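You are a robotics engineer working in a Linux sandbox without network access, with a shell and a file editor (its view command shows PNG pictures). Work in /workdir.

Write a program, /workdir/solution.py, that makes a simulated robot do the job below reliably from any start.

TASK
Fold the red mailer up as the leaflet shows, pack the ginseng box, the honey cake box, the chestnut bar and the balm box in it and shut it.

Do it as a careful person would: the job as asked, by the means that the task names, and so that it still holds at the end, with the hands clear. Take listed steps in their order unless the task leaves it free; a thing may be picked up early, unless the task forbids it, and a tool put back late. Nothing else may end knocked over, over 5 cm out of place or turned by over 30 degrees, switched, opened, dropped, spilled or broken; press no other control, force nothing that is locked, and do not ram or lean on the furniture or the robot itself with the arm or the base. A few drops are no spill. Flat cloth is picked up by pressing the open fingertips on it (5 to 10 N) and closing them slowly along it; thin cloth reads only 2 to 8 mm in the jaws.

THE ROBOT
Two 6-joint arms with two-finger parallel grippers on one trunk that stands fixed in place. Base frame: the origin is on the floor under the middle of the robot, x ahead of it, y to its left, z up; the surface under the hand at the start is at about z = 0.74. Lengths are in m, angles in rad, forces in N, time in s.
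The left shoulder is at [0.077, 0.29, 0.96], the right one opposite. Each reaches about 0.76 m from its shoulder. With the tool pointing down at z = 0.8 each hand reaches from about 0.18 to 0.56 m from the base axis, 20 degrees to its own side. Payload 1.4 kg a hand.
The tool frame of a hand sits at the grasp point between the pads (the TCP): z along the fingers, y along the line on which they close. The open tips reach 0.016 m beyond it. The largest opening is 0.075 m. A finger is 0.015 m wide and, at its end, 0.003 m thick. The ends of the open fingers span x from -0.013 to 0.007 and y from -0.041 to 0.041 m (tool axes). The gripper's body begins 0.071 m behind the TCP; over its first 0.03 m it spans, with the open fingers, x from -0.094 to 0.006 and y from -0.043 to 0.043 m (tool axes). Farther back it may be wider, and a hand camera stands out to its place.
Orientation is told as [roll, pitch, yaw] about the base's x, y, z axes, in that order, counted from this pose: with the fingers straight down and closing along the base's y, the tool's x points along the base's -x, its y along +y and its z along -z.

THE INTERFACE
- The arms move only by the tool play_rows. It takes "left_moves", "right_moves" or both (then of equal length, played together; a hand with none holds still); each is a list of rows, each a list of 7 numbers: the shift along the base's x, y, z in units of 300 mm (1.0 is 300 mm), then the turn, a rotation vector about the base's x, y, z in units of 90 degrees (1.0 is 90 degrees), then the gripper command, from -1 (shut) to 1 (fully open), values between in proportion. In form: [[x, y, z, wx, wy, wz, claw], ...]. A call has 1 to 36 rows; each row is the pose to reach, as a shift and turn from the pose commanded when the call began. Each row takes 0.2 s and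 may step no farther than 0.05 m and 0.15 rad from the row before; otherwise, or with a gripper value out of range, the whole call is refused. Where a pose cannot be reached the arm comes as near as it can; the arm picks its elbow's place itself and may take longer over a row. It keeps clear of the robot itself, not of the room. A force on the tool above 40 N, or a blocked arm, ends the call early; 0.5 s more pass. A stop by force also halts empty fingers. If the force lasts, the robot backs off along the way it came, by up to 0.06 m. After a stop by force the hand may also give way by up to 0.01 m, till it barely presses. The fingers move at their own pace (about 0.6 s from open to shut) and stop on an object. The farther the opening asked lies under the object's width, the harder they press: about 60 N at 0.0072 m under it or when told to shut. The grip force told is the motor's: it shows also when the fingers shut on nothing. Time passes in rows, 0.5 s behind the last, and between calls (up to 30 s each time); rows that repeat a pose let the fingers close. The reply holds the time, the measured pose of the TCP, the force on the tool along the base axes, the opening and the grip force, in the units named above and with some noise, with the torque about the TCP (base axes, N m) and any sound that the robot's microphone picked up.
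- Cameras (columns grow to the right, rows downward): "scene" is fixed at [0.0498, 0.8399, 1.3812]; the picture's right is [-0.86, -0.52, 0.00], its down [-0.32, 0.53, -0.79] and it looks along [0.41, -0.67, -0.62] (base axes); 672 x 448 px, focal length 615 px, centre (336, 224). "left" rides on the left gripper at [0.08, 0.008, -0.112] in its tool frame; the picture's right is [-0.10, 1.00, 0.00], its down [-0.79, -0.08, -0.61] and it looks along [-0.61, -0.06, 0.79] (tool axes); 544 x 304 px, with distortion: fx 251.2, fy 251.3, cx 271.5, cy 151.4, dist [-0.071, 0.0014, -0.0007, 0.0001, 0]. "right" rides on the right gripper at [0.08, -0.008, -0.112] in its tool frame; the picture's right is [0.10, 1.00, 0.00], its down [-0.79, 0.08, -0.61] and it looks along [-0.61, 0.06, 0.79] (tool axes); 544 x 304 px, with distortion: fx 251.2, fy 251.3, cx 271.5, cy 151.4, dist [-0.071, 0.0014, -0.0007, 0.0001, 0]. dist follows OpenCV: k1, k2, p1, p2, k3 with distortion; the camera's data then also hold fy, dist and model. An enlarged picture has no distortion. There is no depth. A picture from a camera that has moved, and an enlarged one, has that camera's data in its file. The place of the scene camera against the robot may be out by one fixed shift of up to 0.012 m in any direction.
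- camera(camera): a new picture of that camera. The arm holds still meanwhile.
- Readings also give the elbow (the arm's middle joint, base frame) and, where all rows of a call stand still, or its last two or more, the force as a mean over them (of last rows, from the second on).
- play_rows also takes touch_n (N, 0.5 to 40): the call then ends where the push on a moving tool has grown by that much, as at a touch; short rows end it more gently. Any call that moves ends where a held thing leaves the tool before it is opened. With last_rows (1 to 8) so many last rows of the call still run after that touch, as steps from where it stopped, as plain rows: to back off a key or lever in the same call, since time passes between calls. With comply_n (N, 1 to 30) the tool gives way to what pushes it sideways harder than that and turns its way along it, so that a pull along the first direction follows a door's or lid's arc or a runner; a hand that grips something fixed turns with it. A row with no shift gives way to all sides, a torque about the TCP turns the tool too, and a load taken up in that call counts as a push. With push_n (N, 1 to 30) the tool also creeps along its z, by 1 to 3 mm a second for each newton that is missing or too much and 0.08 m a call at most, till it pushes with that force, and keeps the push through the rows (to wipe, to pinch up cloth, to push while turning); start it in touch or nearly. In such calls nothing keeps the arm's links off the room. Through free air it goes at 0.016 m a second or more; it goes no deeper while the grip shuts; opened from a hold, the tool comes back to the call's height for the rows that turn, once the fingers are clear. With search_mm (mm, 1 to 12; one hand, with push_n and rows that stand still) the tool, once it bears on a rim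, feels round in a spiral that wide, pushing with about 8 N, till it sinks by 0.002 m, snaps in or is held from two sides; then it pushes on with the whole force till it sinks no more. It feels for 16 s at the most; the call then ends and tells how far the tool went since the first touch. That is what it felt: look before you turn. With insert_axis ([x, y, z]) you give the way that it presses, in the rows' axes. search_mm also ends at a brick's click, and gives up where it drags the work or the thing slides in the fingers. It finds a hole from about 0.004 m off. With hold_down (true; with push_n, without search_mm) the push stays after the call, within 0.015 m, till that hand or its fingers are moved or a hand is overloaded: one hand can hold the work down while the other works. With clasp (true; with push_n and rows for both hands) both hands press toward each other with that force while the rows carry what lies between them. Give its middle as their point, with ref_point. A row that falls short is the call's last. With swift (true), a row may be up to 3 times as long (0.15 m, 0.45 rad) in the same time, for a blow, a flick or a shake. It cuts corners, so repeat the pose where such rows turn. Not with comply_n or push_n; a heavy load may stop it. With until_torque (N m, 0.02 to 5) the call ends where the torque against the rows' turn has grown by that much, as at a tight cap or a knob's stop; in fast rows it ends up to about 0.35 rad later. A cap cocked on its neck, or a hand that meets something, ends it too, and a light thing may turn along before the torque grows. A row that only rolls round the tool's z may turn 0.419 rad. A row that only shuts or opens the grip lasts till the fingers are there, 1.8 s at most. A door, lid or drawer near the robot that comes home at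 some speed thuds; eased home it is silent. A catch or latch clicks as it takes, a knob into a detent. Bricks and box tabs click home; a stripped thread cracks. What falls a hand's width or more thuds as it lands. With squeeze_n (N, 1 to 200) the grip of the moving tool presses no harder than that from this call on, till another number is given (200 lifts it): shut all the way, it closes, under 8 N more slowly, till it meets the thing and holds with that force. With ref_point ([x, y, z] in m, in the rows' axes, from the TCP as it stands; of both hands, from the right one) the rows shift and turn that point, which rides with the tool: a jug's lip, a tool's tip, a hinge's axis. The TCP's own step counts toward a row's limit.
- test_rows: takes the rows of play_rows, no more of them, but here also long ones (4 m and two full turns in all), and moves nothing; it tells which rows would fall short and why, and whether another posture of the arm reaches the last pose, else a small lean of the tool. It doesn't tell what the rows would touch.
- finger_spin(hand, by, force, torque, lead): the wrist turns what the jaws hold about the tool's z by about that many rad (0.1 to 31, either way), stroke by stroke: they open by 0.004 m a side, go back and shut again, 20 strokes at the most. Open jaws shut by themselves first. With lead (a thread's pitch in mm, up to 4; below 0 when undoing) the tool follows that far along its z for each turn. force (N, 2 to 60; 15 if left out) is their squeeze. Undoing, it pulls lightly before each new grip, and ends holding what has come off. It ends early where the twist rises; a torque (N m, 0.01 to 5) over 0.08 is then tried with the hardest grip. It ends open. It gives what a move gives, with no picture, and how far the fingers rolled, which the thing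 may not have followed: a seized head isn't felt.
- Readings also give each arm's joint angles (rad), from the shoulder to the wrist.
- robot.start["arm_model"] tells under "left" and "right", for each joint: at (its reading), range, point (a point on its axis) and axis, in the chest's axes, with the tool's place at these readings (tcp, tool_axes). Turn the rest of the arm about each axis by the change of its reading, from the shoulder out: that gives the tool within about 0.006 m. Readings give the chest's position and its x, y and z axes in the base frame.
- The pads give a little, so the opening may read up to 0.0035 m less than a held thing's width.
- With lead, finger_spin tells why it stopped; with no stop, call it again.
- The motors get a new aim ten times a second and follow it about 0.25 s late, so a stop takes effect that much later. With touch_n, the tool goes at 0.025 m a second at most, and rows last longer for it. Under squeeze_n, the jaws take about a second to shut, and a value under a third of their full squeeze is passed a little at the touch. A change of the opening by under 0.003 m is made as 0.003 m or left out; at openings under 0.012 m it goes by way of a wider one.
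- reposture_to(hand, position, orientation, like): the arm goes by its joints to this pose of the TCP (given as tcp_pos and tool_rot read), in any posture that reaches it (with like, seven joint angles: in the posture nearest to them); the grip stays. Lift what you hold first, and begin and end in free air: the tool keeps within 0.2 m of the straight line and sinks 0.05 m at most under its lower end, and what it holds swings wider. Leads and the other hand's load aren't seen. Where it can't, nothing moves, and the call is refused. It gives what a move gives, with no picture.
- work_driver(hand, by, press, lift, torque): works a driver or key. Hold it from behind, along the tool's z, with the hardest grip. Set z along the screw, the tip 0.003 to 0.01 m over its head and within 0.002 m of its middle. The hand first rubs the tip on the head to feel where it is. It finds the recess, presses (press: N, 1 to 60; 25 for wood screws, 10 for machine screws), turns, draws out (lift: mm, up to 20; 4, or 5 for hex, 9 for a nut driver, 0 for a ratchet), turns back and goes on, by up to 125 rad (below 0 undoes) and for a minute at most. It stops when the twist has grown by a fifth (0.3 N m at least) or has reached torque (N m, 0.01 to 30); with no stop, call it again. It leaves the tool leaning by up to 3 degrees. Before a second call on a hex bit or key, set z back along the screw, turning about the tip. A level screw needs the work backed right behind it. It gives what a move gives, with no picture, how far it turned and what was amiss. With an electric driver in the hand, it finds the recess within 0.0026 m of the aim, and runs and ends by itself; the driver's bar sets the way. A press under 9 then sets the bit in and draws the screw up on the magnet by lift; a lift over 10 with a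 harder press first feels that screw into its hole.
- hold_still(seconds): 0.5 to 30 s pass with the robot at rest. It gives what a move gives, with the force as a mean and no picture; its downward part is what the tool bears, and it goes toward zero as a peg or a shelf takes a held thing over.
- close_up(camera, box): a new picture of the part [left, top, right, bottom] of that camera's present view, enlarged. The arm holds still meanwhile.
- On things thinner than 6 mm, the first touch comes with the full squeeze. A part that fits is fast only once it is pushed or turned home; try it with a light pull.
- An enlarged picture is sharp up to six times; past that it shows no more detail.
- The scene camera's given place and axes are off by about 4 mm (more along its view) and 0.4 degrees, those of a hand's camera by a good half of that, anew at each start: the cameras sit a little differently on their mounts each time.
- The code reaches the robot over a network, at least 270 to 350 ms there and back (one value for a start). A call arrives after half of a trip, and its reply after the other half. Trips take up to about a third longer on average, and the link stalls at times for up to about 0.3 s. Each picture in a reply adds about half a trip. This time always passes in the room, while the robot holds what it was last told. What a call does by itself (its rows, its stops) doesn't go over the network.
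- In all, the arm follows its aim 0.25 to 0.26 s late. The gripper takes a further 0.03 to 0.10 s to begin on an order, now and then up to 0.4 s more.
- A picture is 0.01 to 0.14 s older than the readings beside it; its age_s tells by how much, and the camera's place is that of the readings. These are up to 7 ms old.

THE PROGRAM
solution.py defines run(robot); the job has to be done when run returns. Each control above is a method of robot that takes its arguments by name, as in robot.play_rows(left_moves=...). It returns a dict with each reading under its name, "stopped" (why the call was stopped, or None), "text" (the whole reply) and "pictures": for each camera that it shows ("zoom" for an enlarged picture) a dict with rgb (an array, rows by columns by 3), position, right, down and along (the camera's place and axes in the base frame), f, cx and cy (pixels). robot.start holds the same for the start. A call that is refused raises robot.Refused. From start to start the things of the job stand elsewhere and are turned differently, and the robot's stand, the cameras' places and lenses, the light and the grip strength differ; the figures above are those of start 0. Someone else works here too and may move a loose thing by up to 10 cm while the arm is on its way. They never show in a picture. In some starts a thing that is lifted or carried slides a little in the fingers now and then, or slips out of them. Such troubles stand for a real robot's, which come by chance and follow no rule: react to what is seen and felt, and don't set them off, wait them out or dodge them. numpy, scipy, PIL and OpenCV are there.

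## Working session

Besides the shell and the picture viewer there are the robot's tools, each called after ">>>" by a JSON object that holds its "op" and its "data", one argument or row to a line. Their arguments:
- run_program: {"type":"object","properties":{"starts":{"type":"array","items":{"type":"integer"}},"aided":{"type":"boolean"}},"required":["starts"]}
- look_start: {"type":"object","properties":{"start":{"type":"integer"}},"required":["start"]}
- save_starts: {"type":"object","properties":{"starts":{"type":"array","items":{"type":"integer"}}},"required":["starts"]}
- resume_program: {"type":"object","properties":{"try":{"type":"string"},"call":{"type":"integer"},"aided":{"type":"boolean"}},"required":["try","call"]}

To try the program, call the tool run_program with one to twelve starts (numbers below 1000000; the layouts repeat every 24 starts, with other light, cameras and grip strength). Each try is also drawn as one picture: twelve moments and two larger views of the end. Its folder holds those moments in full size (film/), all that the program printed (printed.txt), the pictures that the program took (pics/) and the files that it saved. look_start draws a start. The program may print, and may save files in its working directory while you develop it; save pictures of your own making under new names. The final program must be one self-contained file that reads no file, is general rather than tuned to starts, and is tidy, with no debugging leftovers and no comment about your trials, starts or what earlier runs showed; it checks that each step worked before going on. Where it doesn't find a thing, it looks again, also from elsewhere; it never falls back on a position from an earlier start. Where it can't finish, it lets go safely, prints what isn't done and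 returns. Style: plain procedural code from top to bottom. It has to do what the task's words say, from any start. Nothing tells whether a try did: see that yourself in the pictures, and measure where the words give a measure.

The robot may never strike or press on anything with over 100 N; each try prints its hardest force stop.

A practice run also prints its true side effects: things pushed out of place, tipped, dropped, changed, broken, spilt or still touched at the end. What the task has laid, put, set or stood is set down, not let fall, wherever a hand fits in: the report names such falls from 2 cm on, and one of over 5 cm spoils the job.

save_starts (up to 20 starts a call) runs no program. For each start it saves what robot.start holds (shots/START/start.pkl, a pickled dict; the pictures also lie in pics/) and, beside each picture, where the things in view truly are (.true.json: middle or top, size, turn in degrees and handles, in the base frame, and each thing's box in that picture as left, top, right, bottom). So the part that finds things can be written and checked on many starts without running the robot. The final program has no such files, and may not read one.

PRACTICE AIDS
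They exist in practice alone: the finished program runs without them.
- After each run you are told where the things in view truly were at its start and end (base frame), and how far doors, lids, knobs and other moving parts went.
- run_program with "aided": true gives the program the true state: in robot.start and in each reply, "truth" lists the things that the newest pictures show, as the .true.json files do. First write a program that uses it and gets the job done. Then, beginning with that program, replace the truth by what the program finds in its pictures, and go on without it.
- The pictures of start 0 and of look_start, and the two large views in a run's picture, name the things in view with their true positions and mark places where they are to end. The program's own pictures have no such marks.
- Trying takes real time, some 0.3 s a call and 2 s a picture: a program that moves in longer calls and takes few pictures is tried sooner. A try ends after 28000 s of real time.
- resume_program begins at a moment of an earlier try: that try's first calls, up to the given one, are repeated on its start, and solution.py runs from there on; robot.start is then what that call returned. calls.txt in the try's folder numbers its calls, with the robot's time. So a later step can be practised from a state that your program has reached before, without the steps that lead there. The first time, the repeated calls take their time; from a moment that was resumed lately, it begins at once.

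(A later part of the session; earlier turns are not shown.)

```bash
cd /workdir && for s in 21 4 13; do sed -n '/== get_ready/,/== raise_walls/p' runs/055_start$s/log.txt | sed -E 's/ g[0-9]+ T-?[0-9.]+//g; s/ (llw|rlw|lwt|rwt|liw|riw|low|row)=-?[12]\b//g' | cut -c1-175 | grep -vE "^(lifted|down|10 |look 0.0[1-4])" | sed "s/^/$s /" | head -15; done
```

```text
21 == get_ready t186 #93   |M[0. 0. 2.] 0
21 held #102 l[ -49 -132  -3] lag[ 0 0 -5] F[ 0.3 -0.2 11.2] r[ 31 106 -0] lag[ 33 -16 -27] F[-1.9 2.6 18.7]  |M[-2. -1.  1.] 0
21 85 #111 l[-49 80 186] lag[-1 4 2] F[-0.4 -3.3 0 ] o75.0 r[ 31 105 -1] lag[ 34 -15 -26] F[-1  3.2 21.3] bw=81 fw=4 |M[-1. 56. 67.] 0 tilt81
21 pinched #114 l[-48 -39 134] lag[ -1 -10 -3] F[2.2 4 0 ] o2.5 bw=49 fw=12 |M[-1. 22. 52.] 0 tilt49
21 upright #117 l[-45 -54 60] lag[ -5 -12 -2] F[3.5 1 1.3] o2.5 bw=21 fw=81 lfe=-2 l=-1 |M[18.  8. 24.] -8 tilt8
21 opened #123 l[-52 -60 47] lag[ 6 11 1] F[-2.2 -2.7 -1.1] o12.6 r[75 24 2] lag[ 19  1 -17] F[ 0.1 -0.2 14.9] bw=29 fw=81 lfe=-1 |M[8. 1. 1.] -11
21 flat #135 l[-44  0 25] lag[ 6 15 -2] F[-0.6 -2.6 3.7] o55.7 r[75 24 1] lag[ 19  0 -17] F[ 0.5 -0.1 14.3] bw=29 fw=134 lfe=-1 |M[8. 2. 1.] -12
21 under #147 l[-164 -65  0] lag[-19  5 -17] F[ 1 -0.7 18 ] r[ 84 201 21] lag[-6 -6 1] F[5.6 1.6 1.6] bw=36 fw=78 lfe=-2 rlw=6 |M[-5. 10.  2.] 4
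21 pass2 #148 r[80 13 86] lag[-2 -5 2] F[0.4 0.5 0 ] bw=78 lfe=-3 l=4 |M[ 13. -59.   2.] -18
21 pressed #156 l[-164 -66  -0] lag[-20  6 -17] F[ 0.3 -1.7 18.1] r[115 12  1] lag[ 2 -3 -2] F[1.6 2.4 3.7] bw=63 lfe=-3 l=3 |M[ 13. -62.   2.] -19
21 look 0.08 #161 t372 err [ -5.4 -23.2   4.4] front=69/74 back=36/59 LOOK OFF
21    !! right hand OOR row 5 (row 5: the arm would meet the robot's body; short by 0.012 m and 0.0 rad)
21    !! right hand OOR row 1 (row 1: the arm would meet the robot's body; short by 0.026 m and 0.017 rad)
21 Stopped: the way of a hand was blocked. Not done: raising the front and back walls, folding the ears in, folding and locking the side walls, packing the items, folding the win
4 == get_ready t164 #83   |M[0. 0. 2.] 0
4 held #93 l[ -48 -132  -1] lag[ 1 0 -6] F[ 0.5 -1.3 14.9] r[ 38 109 -1] lag[ 33 -17 -27] F[-1.8 3.2 17.5]  |M[-3. -2.  2.] -1
4 85 #102 l[-47 80 187] lag[-3 4 3] F[ 0.5 -2.9 0.9] o75.0 r[ 37 109 -2] lag[ 33 -18 -26] F[-1.7 2.3 18.8] bw=81 fw=4 |M[-3. 56. 67.] -2 tilt81
4 pinched #105 l[-45 -38 136] lag[ -4 -11 -4] F[1.6 5 0.3] o2.5 bw=49 fw=12 |M[-2. 23. 53.] -1 tilt50
4 upright #108 l[-57 -57 60] lag[ 7 -9 -2] F[-1.4 -0.7 0.8] o2.4 bw=30 fw=79 lfe=-2 |M[-12.  12.  18.] -1 tilt8
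4    !! stopped in row 2 (right hand): the force on the tool passed its limit at 40 N (the readings are from after the stop); the commanded pose is 
4 opened #118 l[-49 -56 45] lag[3 7 0] F[-2.1 -4.1 -0.6] o13.1 r[85 23 1] lag[ 21  4 -16] F[-0.8 -1.6 16.5] bw=34 fw=76 lfe=-1 |M[-19.  17.   1.] -4
4 flat #130 l[-47 -2 29] lag[ 5 13 -4] F[-0.9 -3  5.3] o54.9 r[85 23 1] lag[ 21  4 -16] F[-0.9 -0.5 17.6] bw=34 fw=121 lfe=-1 |M[-18.  18.   1.] -4
4 under #142 l[-145 -53  2] lag[-19 10 -17] F[-1.8 -2.3 19.9] r[ 87 203 20] lag[-9 -8 2] F[5.4 0.9 1.7] bw=35 fw=71 lfe=-1 rlw=3 |M[-6.  7.  2.] 3
4 pass2 #143 r[81 11 90] lag[-3 -3 -2] F[-0.2 1.4 2 ] lfe=-1 l=6 |M[-8.  8.  2.] 3
4 pressed #149 l[-145 -53  2] lag[-19 10 -17] F[-2.1 -2.5 21.2] r[78 27 54] lag[ 10 -5 -15] F[-1.6 0.8 7.5] lbe=-6 lfe=-1 llw=-16 rbe=-6 |M[-7.  8.  1.] 3
4 == raise_walls t352 #155  fw=71 lbe=-1 lfe=-1 llw=-5 |M[-1. -0.  1.] -0
13 == get_ready t112 #60   |M[0. 0. 1.] 0
13 held #69 l[ -49 -132  -2] lag[ 0 1 -6] F[ 0.7 -0.7 13.3] r[ 34 103  1] lag[ 35 -19 -29] F[-1.4 3.4 18.9]  |M[-2. -0.  2.] -1
13 85 #78 l[-51 79 187] lag[0 5 2] F[ 0.9 -0.2 0.2] o74.9 r[ 33 103  0] lag[ 35 -18 -28] F[-1.7 2.2 21.7] bw=81 fw=4 |M[-1. 56. 67.] -1 tilt81
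13 pinched #81 l[-48 -41 134] lag[-1 -7 -2] F[-0.4 1.2 0.9] o2.3 bw=48 fw=14 |M[-1. 21. 51.] 0 tilt48
13 upright #84 l[-55 -57 61] lag[ 5 -10 -3] F[0.8 0.7 1.8] o2.3 bw=36 fw=79 lfe=-1 |M[-3. 13. 19.] 0 tilt8
13 opened #91 l[-54 -61 47] lag[ 7 12 1] F[-2.1 -3.4 -1.2] o12.5 r[86 25 2] lag[ 21  2 -17] F[-0.8 -0 15.2] bw=33 fw=82 lfe=-1 |M[-8.  7.  2.] -2
13 flat #103 l[-48  3 30] lag[ 2 13 -5] F[-0.8 -1.4 7.6] o55.4 r[86 25 2] lag[ 21  2 -17] F[-1.3 0.1 15.7] bw=33 fw=138 lfe=-6 rfe=-6 |M[-8.  8.  1.] -3
13 under #116 l[-156 -47  1] lag[-18  9 -17] F[-2.9 -2.2 21.2] r[ 84 208 30] lag[ -6 -13 -9] F[7.6 2.8 4.8] bw=35 lfe=-1 l=-1 rlw=6 |M[-5.  5.  2.] 3
13 pass2 #117 r[77 11 94] lag[ 1 -3 -6] F[1.3 1.1 1.7] lfe=-1 l=6 |M[-6.  8.  2.] 4
13 pressed #125 l[-156 -46  1] lag[-18  9 -17] F[-2 -1.8 20.2] r[83 25 45] lag[ 12 -6 -18] F[-1.6 1.2 4.8] lbe=-21 lfe=-1 rbe=-21 |M[-5.  7.  2.] 4
13 == raise_walls t300 #131  lbe=-9 lfe=-1 rfe=-1 |M[-0. -1.  2.] -0
```

```bash
cd /workdir && wc -l src/*.py && cat src/10_lib.py
```

```text
  351 src/10_lib.py
   44 src/15_model.py
  293 src/20_see.py
  116 src/25_items.py
  265 src/28_ready.py
  308 src/30_fold.py
   67 src/40_pack.py
  132 src/50_shut.py
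   42 src/90_run.py
 1618 total
import re

import numpy as np
import cv2
from scipy.linalg import block_diag
from scipy.spatial.transform import Rotation

HANDS = ('left', 'right')
OTHER = {'left': 'right', 'right': 'left'}
SIDE = {'left': -1, 'right': 1}       # sign of u on each hand's side of the mailer
DOWN = np.diag([-1., 1., -1.])        # tool axes at roll = pitch = yaw = 0
UP = np.array([0., 0., 1.])
TABLE = 0.74
TIP = 0.016                           # fingertips beyond the TCP
PALM = -0.071                         # the gripper's body, behind it


class S:
    """What is known about the robot and the mailer at present."""
    robot = reply = None
    read, sent = {}, {}                       # (position, axes) by the motors: as measured and as commanded
    pos, rot, force, gap = {}, {}, {}, {}     # measured, with the arms' errors taken out
    aim = {}                                  # commanded (position, axes, opening), likewise
    errors = {'left': np.zeros(18), 'right': np.zeros(18), 'scene': np.zeros(6)}
    doubt = None                              # root of the errors' covariance
    pressing = {}                             # for a hand that keeps up a push: its pose at rest and its aim
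    origin, axes = np.zeros(3), np.eye(3)     # the mailer's frame
    folds = {}                                # the angles of its panels, in degrees
    table = easel = None                      # the table's near, far, right and left edges; the easel's near right corner
    items = {}                                # the places (x, y, yaw) of the things that lie on the table
    places = {}                               # where the mailer is to be for each part of the job
    clicks = 0                                # how many were heard


class Failed(Exception):
    """A step that could not be brought to an end."""


def sin(degrees):
    return np.sin(np.radians(degrees))


def cos(degrees):
    return np.cos(np.radians(degrees))


def tan(degrees):
    return np.tan(np.radians(degrees))


def turn(vector):
    return cv2.Rodrigues(np.asarray(vector, float))[0]


def yawed(degrees):
    return turn([0, 0, np.radians(degrees)])


def rotvec(matrix):
    return Rotation.from_matrix(matrix).as_rotvec()


def unit(vector):
    return np.asarray(vector, float) / np.linalg.norm(vector)


# ---------------------------------------------------------------- the arms

def joint_lines(hand, position, axes):
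    """A point on each joint's axis and its direction, from the shoulder out, for a pose of the tool."""
    foot, wrist = np.array([0.06, -0.3 * SIDE[hand], 0.96]), position - axes @ (0.0439, 0, 0.1663)
    ahead = unit((wrist - foot) * (1, 1, 0))
    across = np.array([-ahead[1], ahead[0], 0])
    link = unit(axes[:, 2] - across * (across @ axes[:, 2]))
    shoulder, pitch = foot + 0.02 * ahead, wrist - 0.074 * link
    span = np.linalg.norm(pitch - shoulder)
    rise = np.arccos(min(1, (0.264 ** 2 + span ** 2 - 0.2522 ** 2) / (2 * 0.264 * span)))
    elbow = shoulder + turn(-rise * across) @ (pitch - shoulder) * 0.264 / span
    return [(foot, UP), (shoulder, across), (elbow, across), (pitch, across), (wrist, np.cross(link, across)), (wrist, axes[:, 2])]


MIDDLE = {hand: np.array([0.35, -0.15 * SIDE[hand], 0.85]) for hand in HANDS}
MIDDLE_LINES = {hand: joint_lines(hand, MIDDLE[hand], DOWN) for hand in HANDS}


def true_pose(hand, position, axes, errors=None, lines=None):
    """Where the tool is when the motors read a pose. The errors are the joints' offsets, a turn and a shift of the arm."""
    errors, middle = S.errors[hand] if errors is None else errors, MIDDLE[hand]
    lines = lines or joint_lines(hand, position, axes)
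    for i in reversed(range(6)):
        (pivot, axis), (middle_pivot, middle_axis) = lines[i], MIDDLE_LINES[hand][i]
        spin = turn(axis * errors[i])
        position, axes = pivot + spin @ (position - pivot), spin @ axes
        middle = middle_pivot + turn(middle_axis * errors[i]) @ (middle - middle_pivot)
    spin = turn(errors[6:9])
    return MIDDLE[hand] + errors[9:12] + spin @ (position - middle), spin @ axes


def motor_pose(hand, position, axes):
    """What the motors have to read for the tool to be in a pose."""
    guess = position, axes
    for _ in range(3):
        reached = true_pose(hand, *guess)
        guess = guess[0] + position - reached[0], guess[1] @ reached[1].T @ axes
    return guess[0], turn(rotvec(guess[1]))


def room(points):
    """How far points are from the wall and from the easel, which leans back."""
    x, y, z = np.moveaxis(points, -1, 0)
    ahead, aside = (S.easel[0] + 0.6 * (z - TABLE) - x) * 0.85, S.easel[1] - y
    return np.minimum(S.table[1] - x, np.hypot(ahead.clip(0), aside.clip(0)) + np.maximum(ahead, aside).clip(None, 0))


def wrist_roll(hand, position, axes, _=None):
    hinge = joint_lines(hand, position, axes)[4][1]
    return np.degrees(np.arctan2(axes[:, 1] @ hinge, -axes[:, 0] @ hinge))


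def slack(hand, position, axes, _=None):
    """By how many degrees or mm a pose keeps off the arm's limits, the trunk, the furniture and the folded mailer."""
    _, (shoulder, across), (elbow, _), (pitch, _), (wrist, _), _ = joint_lines(hand, position, axes)
    forearm, link = pitch - elbow, wrist - pitch
    bend = np.degrees(np.arctan2(np.cross(forearm, link) @ across, forearm @ link)) - 14
    roll = abs(wrist_roll(hand, position, axes))
    spheres = np.array([(0, -38, 12, 4), (0, 38, 12, 4), (-85, -35, -65, 12), (-85, 35, -65, 12), (0, -35, -80, 12),
                        (0, 35, -80, 12), (85, 0, -118, 20), (-44, 0, -166, 66)])
    points, radii = np.vstack([position + spheres[:, :3] @ axes.T / 1000, pitch]), np.append(spheres[:, 3], 66)
    gaps = [room(points) * 1000, np.linalg.norm((points - (0.161, 9, 0.876)).clip(0), axis=1) * 1000]
    for middle, half in (((0, 0, 0), (112, 70, 66)), ((0, 70, 160), (155, 12, 95))) if 'back' in S.folds else ():
        gaps.append(np.linalg.norm((np.abs(local(points) - middle) - half).clip(0), axis=1))
    return min(88 - abs(bend), 118 - roll, 511 - np.linalg.norm(pitch - shoulder) * 1000, (gaps - radii).min())


# ---------------------------------------------------------------- moving

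def note(reply):
    S.reply = reply
    S.clicks += sum(line.count('click') for line in reply.get('text', '').splitlines() if 'heard' in line)
    for hand in HANDS:
        if hand + '_tcp_pos' in reply:
            S.read[hand] = np.array(reply[hand + '_tcp_pos']), Rotation.from_euler('xyz', reply[hand + '_tool_rot']).as_matrix() @ DOWN
            S.pos[hand], S.rot[hand] = true_pose(hand, *S.read[hand])
            S.force[hand] = np.array(reply[hand + '_ft_force'])
            S.gap[hand] = reply[hand + '_opening'] * 1000
    return reply


def aim_here(hand):
    S.sent[hand], S.aim[hand] = S.read[hand], (S.pos[hand], S.rot[hand], S.aim[hand][2])


def make_rows(paths, step, swing):
    """Cuts the hands' waypoints into equally many short steps; a wide roll goes through the middle of the wrist's range."""
    rows = {hand: [S.aim[hand]] for hand in paths}
    for i in range(max(map(len, paths.values()))):
        legs, count = {}, 1
        for hand, path in paths.items():
            start = rows[hand][-1]
            goal = [a if b is None else b for a, b in zip(start, path[min(i, len(path) - 1)])]
            roll = wrist_roll(hand, *goal) - wrist_roll(hand, *start)
            roll *= abs(roll) > 100
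            shift, spin = goal[0] - start[0], rotvec(goal[1] @ yawed(-roll) @ start[1].T)
            legs[hand] = start, shift, spin, roll, goal[2] - start[2]
            angle = max(np.linalg.norm(spin + np.radians(roll) * pose[1][:, 2]) for pose in (start, goal))
            count = max(count, int(np.ceil(max(np.linalg.norm(shift) * 1000 / step, angle / swing))))
        for hand, (start, shift, spin, roll, widen) in legs.items():
            for s in np.arange(1, count + 1) / count:
                rows[hand].append((start[0] + shift * s, turn(spin * s) @ start[1] @ yawed(roll * s), start[2] + widen * s))
    return {hand: poses[1:] for hand, poses in rows.items()}


def move(step=45, swing=0.13, rest=0, carrying=False, retries=6, **options):
    """Plays the waypoints given as left=[...] and right=[...]; False if the hands did not get to their end.

    It goes on past a row that falls a little short, and after a stop that only tells of card leaving the jaws
    or of a jolt to the hand that stands still.
    """
    rows = make_rows({hand: options.pop(hand) for hand in HANDS if hand in options}, step, swing)
    rows = {hand: poses + poses[-1:] * rest for hand, poses in rows.items()}
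    orders = {hand: [(*motor_pose(hand, p, axes), gap) for p, axes, gap in poses] for hand, poses in rows.items()}
    done, total = 0, len(next(iter(rows.values())))
    while done < total:
        count = min(36, total - done)
        for hand, poses in orders.items():
            turns = [np.linalg.norm(rotvec(axes @ S.sent[hand][1].T)) for _, axes, _ in poses[done:done + count]]
            count = next((i for i, angle in enumerate(turns) if angle > 2.9), count)
        moves = {hand + '_moves': [[*((p - S.sent[hand][0]) / 0.3).tolist(),
                                    *(rotvec(axes @ S.sent[hand][1].T) / (np.pi / 2)).tolist(),
                                    float(np.clip(gap / 37.5 - 1, -1, 1))]
                                   for p, axes, gap in poses[done:done + count]] for hand, poses in orders.items()}
        reply = note(S.robot.play_rows(**moves, **options))
        stop = reply['stopped'] or ''
        short = re.search(r'as far as the arm can: row (\d+)(?:.*?short by ([\d.]+) m)?', reply['text'])
        row = re.search(r'in row (\d+)', stop) or short
        done += min(count, int(row[1])) if row else count
        for hand, poses in rows.items():
            S.aim[hand], S.sent[hand] = poses[done - 1], orders[hand][done - 1][:2]
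            S.pressing.pop(hand, None)
        if stop or short:
            for hand in HANDS if stop else rows:
                aim_here(hand)
            pressing, S.pressing = S.pressing, {}
            if stop and pressing:
                move(**{hand: [aim] for hand, (_, aim) in pressing.items()}, step=10)
            S.pressing = pressing
            if not stop:
                go_on = float(short[2] or 1) < 0.015
            elif 'left the tool' in stop:
                go_on = not carrying
            else:
                go_on = 'changed by as much' not in stop and not any(hand + ' hand' in stop for hand in rows)
            if not go_on or not retries:
                return False
            remaining = {hand: poses[done - bool(stop):] for hand, poses in rows.items()}
            return (done == total and not stop) or move(step, swing, 0, carrying, retries - 1, **remaining, **options)
    return True


def go(hand, *path, **options):
    return move(**{hand: list(path)}, **options)


def travel(**paths):
    """Moves hands through free air, where they have to arrive."""
    for _ in range(3):
        if not move(**paths, rest=1):
            raise Failed('the way of a hand was blocked')
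        astray = [hand for hand in paths if np.linalg.norm(lag(hand)) > 5.5]
        if not astray:
            return
        paths = {hand: [S.aim[hand]] for hand in astray}
        for hand in astray:
            aim_here(hand)


def wait(seconds):
    note(S.robot.hold_still(seconds=seconds))


def jaws(hand, gap, **options):
    return go(hand, (None, None, gap), **options)


# ---------------------------------------------------------------- the mailer's frame
# Millimetres from the middle of the base: u to the right, v toward the lid, z up from the table.

def set_frame(x, y, yaw):
    S.origin, S.axes = np.array([x, y, TABLE]), yawed(yaw)


def frame():
    return np.array([*S.origin[:2], np.degrees(np.arctan2(S.axes[1, 0], S.axes[0, 0]))])


def world(points):
    return S.origin + np.asarray(points, float) @ S.axes.T / 1000


def local(position):
    return (position - S.origin) @ S.axes * 1000


def tool(along, edge):
    """Tool axes with the fingers along one direction and their straight edge toward another."""
    z = unit(along)
    x = unit(np.asarray(edge, float) - z * (z @ edge))
    return S.axes @ np.stack([x, np.cross(z, x), z], 1)


def leaning(hand, out=0, back=0, roll=0):
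    """Tool axes that lean toward the hand's own side and toward the robot, by degrees.

    At roll 0 the fingers' straight edge faces the robot and the jaws shut along u; at 90 it faces the hand's own side.
    """
    return tool((-SIDE[hand] * tan(out), tan(back), -1), (SIDE[hand] * sin(roll), -cos(roll), 0))


def at(point, axes, gap=None, finger=0):
    """The waypoint that has the middle between the fingertips (or, with finger = +-1, one of them) at a point."""
    aside = finger * gap / 2000 if finger else 0
    return world(point) - TIP * axes[:, 2] - aside * axes[:, 1], axes, gap


def over(place, z, lean=0, tilt=0, gap=None):
    """The waypoint with the fingertips at a height over a place (x, y, yaw), the straight edge and the lean toward its yaw."""
    axes = yawed(place[2] - 180) @ turn((np.radians(tilt), 0, 0)) @ turn((0, -np.radians(lean), 0)) @ DOWN
    return np.array([*place[:2], TABLE + z / 1000]) - TIP * axes[:, 2], axes, gap


def strained(hand, waypoint, force, where=TIP):
    """The aim that makes the soft wrist exert a force (N, mailer's axes) while it stands at a waypoint."""
    position, axes, gap = waypoint
    force, end = S.axes @ force, position + where * axes[:, 2]
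    lines = joint_lines(hand, position, axes)
    for (pivot, axis), stiffness in ((lines[4], 15), (lines[3], 14)):
        spin = turn(axis * (axis @ np.cross(end - pivot, force)) / stiffness)
        position, axes = pivot + spin @ (position - pivot), spin @ axes
    return position + force / 2200, axes, gap


def by(shift, hand, gap=None):
    """The waypoint that lies a shift away from the hand's present aim."""
    return S.aim[hand][0] + S.axes @ np.asarray(shift, float) / 1000, None, gap


def tip(hand, finger=0):
    return local(S.pos[hand] + S.rot[hand] @ (0, finger * S.gap[hand] / 2000, TIP))


def lag(hand):
    """How far the fingertips stay behind their aim."""
    return local(S.aim[hand][0] + TIP * S.aim[hand][1][:, 2]) - tip(hand)


def follow(hand, waypoints, most=45, **options):
    """Takes the fingertips through waypoints against a load, aiming beyond each by what the soft wrist gives way."""
    beyond = lag(hand) * (1, 1, 0)
    for position, axes, gap in waypoints:
        if not go(hand, (position + S.axes @ beyond / 1000, axes, gap), **options):
            return False
        beyond = lag(hand) * (1, 1, 0)
        beyond *= min(1, most / (np.linalg.norm(beyond) + 1e-9))
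    return True


def touch_down(hand, newtons=3, depth=-16, finger=0):
    """Lowers the hand till it touches; gives the height of the fingertips there."""
    go(hand, by((0, 0, depth - tip(hand, finger)[2]), hand), step=5, touch_n=newtons)
    return tip(hand, finger)[2]


def push(hand, force, rounds=2, where=TIP):
    """Presses on what the hand touches (N, mailer's axes), and keeps pressing till the hand is moved."""
    at_rest, asked = (S.pos[hand], S.rot[hand], None), np.array(force, float)
    for _ in range(rounds):
        go(hand, strained(hand, at_rest, asked, where), step=10, rest=1)
        missing = force + S.axes.T @ S.force[hand]
        if np.linalg.norm(missing) < 4:
            break
        asked += 0.8 * missing
    S.pressing[hand] = at_rest, S.aim[hand]


def lift_off(*hands, height=45):
    """Ends a press without dragging what was pressed, and rises."""
    paths = {}
    for hand in hands:
        position, axes = S.pos[hand], S.rot[hand]
        paths[hand] = [(position + (0, 0, up / 1000), axes, None) for up in (2, 5, height)]
    move(**paths)
```

```bash
cd /workdir && cat src/30_fold.py
```

```text
# ---------------------------------------------------------------- folding

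def press_on(hand, spot, axes, newtons=20, approach=50):
    travel(**{hand: [at((*spot, approach), axes, 0), at((*spot, 16), axes)]})
    touch_down(hand)
    push(hand, (0, 0, -newtons))


def has_card(hand):
    return 1.5 < S.gap[hand] < 5


def front_edge(angle, along, axes, level, gap=0, ahead=0):
    """The aim with which the left hand bears, with some newtons along the card, on the front edge of the blank as it rises about its back crease."""
    across, radius = 1.4 * min(angle / 12, 1), 196 - ahead
    force = (0, along * cos(angle) + across * sin(angle), across * cos(angle) - along * sin(angle))
    return strained('left', at((-50, 63.5 - radius * cos(angle), level + radius * sin(angle)), axes, gap, -1), force)


def loosen_front(highest):
    """Draws the held blank against the left fingertips, which lift its front edge by friction, so that it stays off the table."""
    level = touch_down('left', 2.5)
    go('left', by((0, 0, -7), 'left'))
    push('right', (0, 0, -9))
    go('right', by((0, -42, 0), 'right'), step=5, rest=1)
    push('right', (0, -4, -23))
    S.origin = world((0, tip('left')[1] + 132.5, 0))
    dbg('held', *HANDS)

    def edge(angle, along, level=level, ahead=0):
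        return front_edge(angle, along, leaning('left', 0, -1 - angle / 2, 90), level, 0, ahead)

    go('left', edge(0, 8, level - 7), step=12)
    go('left', *[edge(angle, 8) for angle in (2, 4, *np.linspace(7, highest, 7))], step=6, rest=10)
    dbg('lifted', 'left')
    go('left', edge(16, 7), edge(10, 7), edge(4, 5), edge(4, 0, ahead=-15), step=12)
    dbg('down', 'left')


def prise_up_front(highest):
    """Holds the blank down, scoops its front edge up so that it bends at the back crease, and pinches that edge."""
    hook, hold, scoop = leaning('left', 0, -1, 90), leaning('right', 24, -12, -70), leaning('left', 0, 24, 90)
    travel(left=[at((-50, -150, 70), hook, 0), at((-50, -143, 16), hook)], right=[at((30, 114, 70), hold, 0), at((30, 114, 16), hold)])
    touch_down('right')
    if world((-50, -138, 0))[0] > S.table[0]:
        loosen_front(highest)
        go('left', at((-50, -146, 40), scoop, 45, -1), at((-50, -140, 14), scoop, 75, -1))
        level = touch_down('left', 2.5, finger=-1)
        go('left', front_edge(0, 5, scoop, level + 1, 75), step=12, rest=1)
    else:
        push('right', (0, -4, -23))
        go('left', at((-50, -146, 40), scoop, 45, -1), *[at((-50, v, z), scoop, 75, -1) for v, z in ((-146, 14), (-146, -9), (-126, -9))], step=20)
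        level = 0

    def edge(angle, along, ahead, gap=75):
        return front_edge(angle, along, leaning('left', max(0, angle - 50) / 2, 24, 90), level, gap, ahead)

    go('left', *[edge(angle, 5, 0) for angle in (1, 2, 4, 7, 10)], step=6)
    dbg('10', 'left')
    go('left', *[edge(angle, 3, 4 + angle / 5) for angle in (20, 30, 40, 50, 60, 70, 78, 85)], step=12)
    dbg('85', *HANDS)
    wait(10)
    go('left', *[edge(angle, 0, 22) for angle in (72, 60, 48)], step=20)
    go('left', edge(48, 0, 22, 35), edge(48, 0, 22, 0), step=8, rest=3)
    dbg('pinched', 'left')
    lift_off('right', height=60)
    return has_card('left')


def raise_front():
    """Stands the pinched front wall up and folds it on, so that it springs back upright."""
    u, upright, holding, (x, y, yaw) = -50, leaning('left', 6, 0, 90), leaning('right', 32, 0, 10), S.places['walls']
    set_frame(x, S.origin[1], yaw)
    go('left', at((u, -55, 95), leaning('left', 3, 12, 90)), at((u, -66.5, 60), upright), step=15)
    set_frame(x, y, yaw)
    go('left', at((u, -66.5, 58), upright), step=15)
    dbg('upright', 'left')
    grip = touch_down('left', 4, depth=10)
    S.origin = world((0, tip('left')[1] + 66.5, 0))
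    travel(right=[at((140, 50, 90), holding)])
    press_on('right', (80, 22), holding)

    def arc(angle, gap, radius=47):
        point = (u, -66.5 - radius * cos(angle) - 1.5 * sin(angle), 1.5 + radius * sin(angle) - 1.5 * cos(angle))
        return at(point, upright, gap, -1)

    go('left', strained('left', arc(90, 12, grip), (0, 3, 0)), rest=1)
    dbg('opened', *HANDS)
    follow('left', [arc(92, 30), *[arc(angle, 55) for angle in (98, 106, 114, 122, 129, 135, 135)]], step=12)
    push('left', (0, 3, -13), rounds=3)
    wait(20)
    dbg('flat', *HANDS)
    lift_off('left', height=12)
    go('left', at((u, -70, 52), upright, 55, -1), at((u, -66.5, 52), upright), at((u, -66.5, 100), upright), step=20)
    press_on('left', (-165, -25), leaning('left', 20, 0, -55), approach=100)
    lift_off('right', height=60)
    S.folds.update(front=82, back=40, lid=0)
    look('front', 'back')


def raise_back():
    """Turns the lid over like a page, so that the back wall springs back upright."""

    def page(angle, radius, u=78, out=50, behind=8):
        point = (u, 66.5 + radius * cos(angle) + behind * sin(angle), radius * sin(angle) - behind * cos(angle))
        return at(point, leaning('right', out, 0, 0), 0)

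    travel(right=[at((200, 90, 110), page(0, 0, out=56)[1], 0), page(15, 130, 200, 56)])
    go('right', page(13, 130, out=56), step=25)
    dbg('under', *HANDS)
    go('right', page(25, 148, out=56), page(40, 160, out=56), page(55, 160, out=56), page(70, 150, out=54), page(85, 135),
       page(100, 125), page(116, 115), page(128, 105), step=20)
    dbg('pass2', 'right')
    follow('right', [page(132, 88), page(135, 72), page(137, 62), page(137, 62)], step=20)
    push('right', (0, -3, -11), rounds=3)
    wait(20)
    dbg('pressed', *HANDS)
    lift_off('right', height=12)
    go('right', *[page(angle, 100, 85) for angle in (125, 110, 95, 78)], page(72, 115, 190), at((200, 0, 160), page(0, 0)[1]), step=25)
    S.folds.update(back=82)
    look('front', 'back')


def raise_walls():
    for highest in (25, 30, 22):
        if prise_up_front(highest):
            break
        go('left', by((0, -40, 20), 'left', 40))
        match(high_pictures(HIGH_LOOKS[:1]) + [picture('scene')], ())
    else:
        raise Failed('the front edge of the blank could not be lifted')
    raise_front()
    if S.folds['front'] < 60:
        raise Failed('the front wall does not stay up')
    for _ in range(3):
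        raise_back()
        if S.folds['back'] > 70:
            lift_off('left', height=100)
            return
    raise Failed('the back wall does not stay up')


def front_grip(hand, z, gap=None):
    return at((SIDE[hand] * 62, -68, z), leaning(hand, 21, 0, 90), gap)


def pinch_front(hand, place=None):
    """Takes the front wall between the fingers, and slides the mailer by it to a place if one is given."""
    for _ in range(3):
        travel(**{hand: [front_grip(hand, 115, 50)]})
        if go(hand, front_grip(hand, 42), step=25) and jaws(hand, 0, rest=1, squeeze_n=200) and has_card(hand):
            break
        let_go_front(hand)
        look('front', 'back')
    else:
        raise Failed('the front wall could not be gripped')
    if place is not None and np.abs((frame() - place) / (0.005, 0.005, 2)).max() > 1:
        set_frame(*place)
        go(hand, front_grip(hand, 44), step=15, swing=0.08, rest=1)


def hold_front(hand, place=None):
    pinch_front(hand, place)
    touch_down(hand, 4, depth=20)
    push(hand, (0, 0, -14))


def let_go_front(hand):
    go(hand, (S.pos[hand], S.rot[hand], None), (None, None, 30), rest=1)
    go(hand, by((0, 0, 75), hand))


def tuck_ears(hand):
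    """Sweeps both ears on one side round with a fingertip, so far that they spring back square to their walls."""
    side, holder = SIDE[hand], OTHER[hand]
    # For each angle of the back (1) and the front (-1) ear, how the hand leans so that only the fingertip touches it.
    leans = {1: {-30: (58, 20, 35), 0: (62, -2, 20), 30: (63, -4, 20), 55: (59, 18, 20), 80: (58, 30, 24), 95: (47, 28, 68),
                 110: (39, 26, 98), 160: (40, 32, 92)},
             -1: {-40: (18, 4, -70), 0: (18, 12, -70), 35: (22, 8, -70), 70: (25, 3, -70), 130: (25, -4, -70), 160: (25, -12, -70)}}

    def sweep(end, angle, radius=46, z=21, behind=7):
        point = (side * (105 + radius * cos(angle) + behind * sin(angle)), end * (67.5 - radius * sin(angle) + behind * cos(angle)), z)
        lean = [np.interp(angle, list(leans[end]), values) for values in zip(*leans[end].values())]
        return at(point, leaning(hand, *lean), 0)

    travel(**{hand: [at((side * 205, 0, 110), sweep(1, 35)[1], 0)]})
    press_on(holder, (-side * 55, -5), leaning(holder, 20, 12, 90), approach=110)
    look('front', 'back')
    low = sweep(1, -30)[1]
    go(hand, at((side * 210, 60, 70), low), at((side * 195, 106, 30), low), at((side * 152, 107, 22), low), step=30)
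    for end in (1, -1):
        go(hand, *[sweep(end, angle) for angle in (0, 15, 30, 43, 55, 68, 80, 95, 110, 122)], step=10)
        dbg('120', hand)
        follow(hand, [sweep(end, angle) for angle in (140, 155, 158)], step=10)
        wait(8)
        dbg('ear', hand)
        go(hand, *[sweep(end, angle) for angle in (135, 110, 95, 80, 62)], step=20)
        if end == 1:
            go(hand, sweep(1, 55, z=80), sweep(-1, 30, z=95), sweep(-1, -40, z=85), sweep(-1, -40), step=30)
    go(hand, by((0, 0, 80), hand))
    lift_off(holder, height=110)
    S.folds.update({hand + ' front ear': 90, hand + ' back ear': 88, 'front': 77})
    look('front', 'back', hand + ' front ear', hand + ' back ear')


def fold_ears():
    pinch_front('left', S.places['ears'])
    let_go_front('left')
    for hand in HANDS:
        for _ in range(2):
            tuck_ears(hand)
            if min(S.folds[hand + ' front ear'], S.folds[hand + ' back ear']) > 55:
                break
        else:
            raise Failed(f'the {hand} ears do not stay in')


def raised(hand, angle, radius=110, behind=6):
    """The waypoint from which a fingertip props a side panel at an angle."""
    point = (SIDE[hand] * (108.3 + radius * cos(angle) + behind * sin(angle)), min(-15, angle - 45), radius * sin(angle) - behind * cos(angle))
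    return at(point, leaning(hand, 50 - angle / 4, 10 + angle / 6, 0), 0)


def crease_side(hand):
    """Tilts the mailer by its front wall, slips a fingertip under one side panel and bends the panel, so that it stays off the table."""
    side, holder, scoop = SIDE[hand], OTHER[hand], leaning(hand, 50, 10, 0)
    for height in (98, 108):
        travel(**{hand: [at((side * 262, -45, 110), scoop, 0)]})
        pinch_front(holder, S.places['sides'])
        go(holder, front_grip(holder, height), step=15)
        go(hand, at((side * 262, -45, 16), scoop), at((side * 222, -45, 11), scoop), step=25)
        dbg('under', *HANDS)
        go(holder, front_grip(holder, 48), step=15)
        touch_down(holder, 4, depth=20)
        push(holder, (0, 0, -14))
        go(hand, *[raised(hand, angle) for angle in (15, 30, 45, 60, 75, 88)], step=15)
        dbg('raised', *HANDS)
        go(hand, raised(hand, 60), raised(hand, 30, 120), raised(hand, 25, 160), raised(hand, 50, 170), step=30)
        let_go_front(holder)
        S.folds.update({hand + ' outer': 38, hand + ' top': 2, hand + ' inner': 2, 'front': 83})
        look('back', hand + ' outer')
        if S.folds[hand + ' outer'] > 25:
            return
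    raise Failed(f'the {hand} side wall could not be lifted')


def right_back_wall(hand):
    """Nudges the lid forward by its wing, till the back ears stand on the base."""
    side, axes = SIDE[hand], leaning(hand, 50, 12, 0)
    go(hand, *[at((side * u, v, 130), axes, 0) for u, v in ((205, 40), (185, 122), (138, 122))])
    go(hand, at((side * 138, 67, 130), axes), step=12, rest=8)
    go(hand, at((side * 138, 100, 130), axes), step=10)
    go(hand, at((side * 190, 100, 130), axes), at((side * 225, 20, 130), axes))


def roll_side(hand):
    """Stands a side wall up, rolls its inner half over the ears and presses the tabs home; True if they clicked."""
    side, clicks = SIDE[hand], S.clicks

    def rolled(angle, out, gap=75, radius=46, behind=6):
        point = (side * (108.3 - radius * sin(angle) + behind * cos(angle)), min(22, angle / 2 - 12), 64.5 + radius * cos(angle) + behind * sin(angle))
        return at(point, leaning(hand, out, min(50, 25 + angle * 0.4), 0), gap, side)

    def astride(inner, gap, z):
        return at((side * (inner + gap / 2), 25, z), leaning(hand, 0, 50, 0), gap)

    go(hand, raised(hand, 22, 160), raised(hand, 22))
    go(hand, *[raised(hand, angle) for angle in (45, 60, 75, 88)], step=20)
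    dbg('raised', *HANDS)
    go(hand, rolled(3, 24, 0), *[rolled(3, 22, gap) for gap in (15, 30, 45, 60, 75)], step=12)
    go(hand, *[rolled(angle, 22 - angle / 4) for angle in (12, 30, 50, 68, 82)], step=12)
    dbg('rolled', hand)
    go(hand, astride(62, 75, 60), astride(64, 75, 46), step=6, rest=1)
    dbg('over', hand)
    go(hand, astride(66, 60, 44), astride(68, 46, 40), astride(74, 39, 32), astride(80, 33, 26), step=4, rest=1)
    dbg('deep', hand)
    for gap in (14, 13, 16):
        go(hand, astride(90, 21, 27), astride(97, 14, 28), rest=1)
        go(hand, astride(105, 0, 28), rest=3, squeeze_n=200)
        dbg('shut', hand)
        jaws(hand, gap, rest=2)
        go(hand, by((0, 0, -22), hand), step=3, touch_n=6)
        dbg('touched', hand)
        push(hand, (0, 0, -18), where=PALM)
        dbg('pressed', *HANDS)
        lift_off(hand, height=8)
        if S.clicks >= clicks + 2:
            break
    jaws(hand, 34, rest=1)
    go(hand, by((0, -5, 75), hand), step=25)
    return S.clicks >= clicks + 2


def fold_sides():
    for hand in reversed(HANDS):
        crease_side(hand)
    for hand in HANDS:
        travel(**{hand: [at((SIDE[hand] * 225, 0, 135), leaning(hand, 50, 12, 0), 0)]})
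        hold_front(OTHER[hand])
        right_back_wall(hand)
        clicked = roll_side(hand)
        let_go_front(OTHER[hand])
        S.folds.update({hand + ' outer': 90, hand + ' top': 90, hand + ' inner': 90, 'front': 88, 'back': 88})
        look('back', hand + ' outer')
        if not clicked or S.folds[hand + ' outer'] < 78:
            raise Failed(f'the {hand} side wall did not lock')
```

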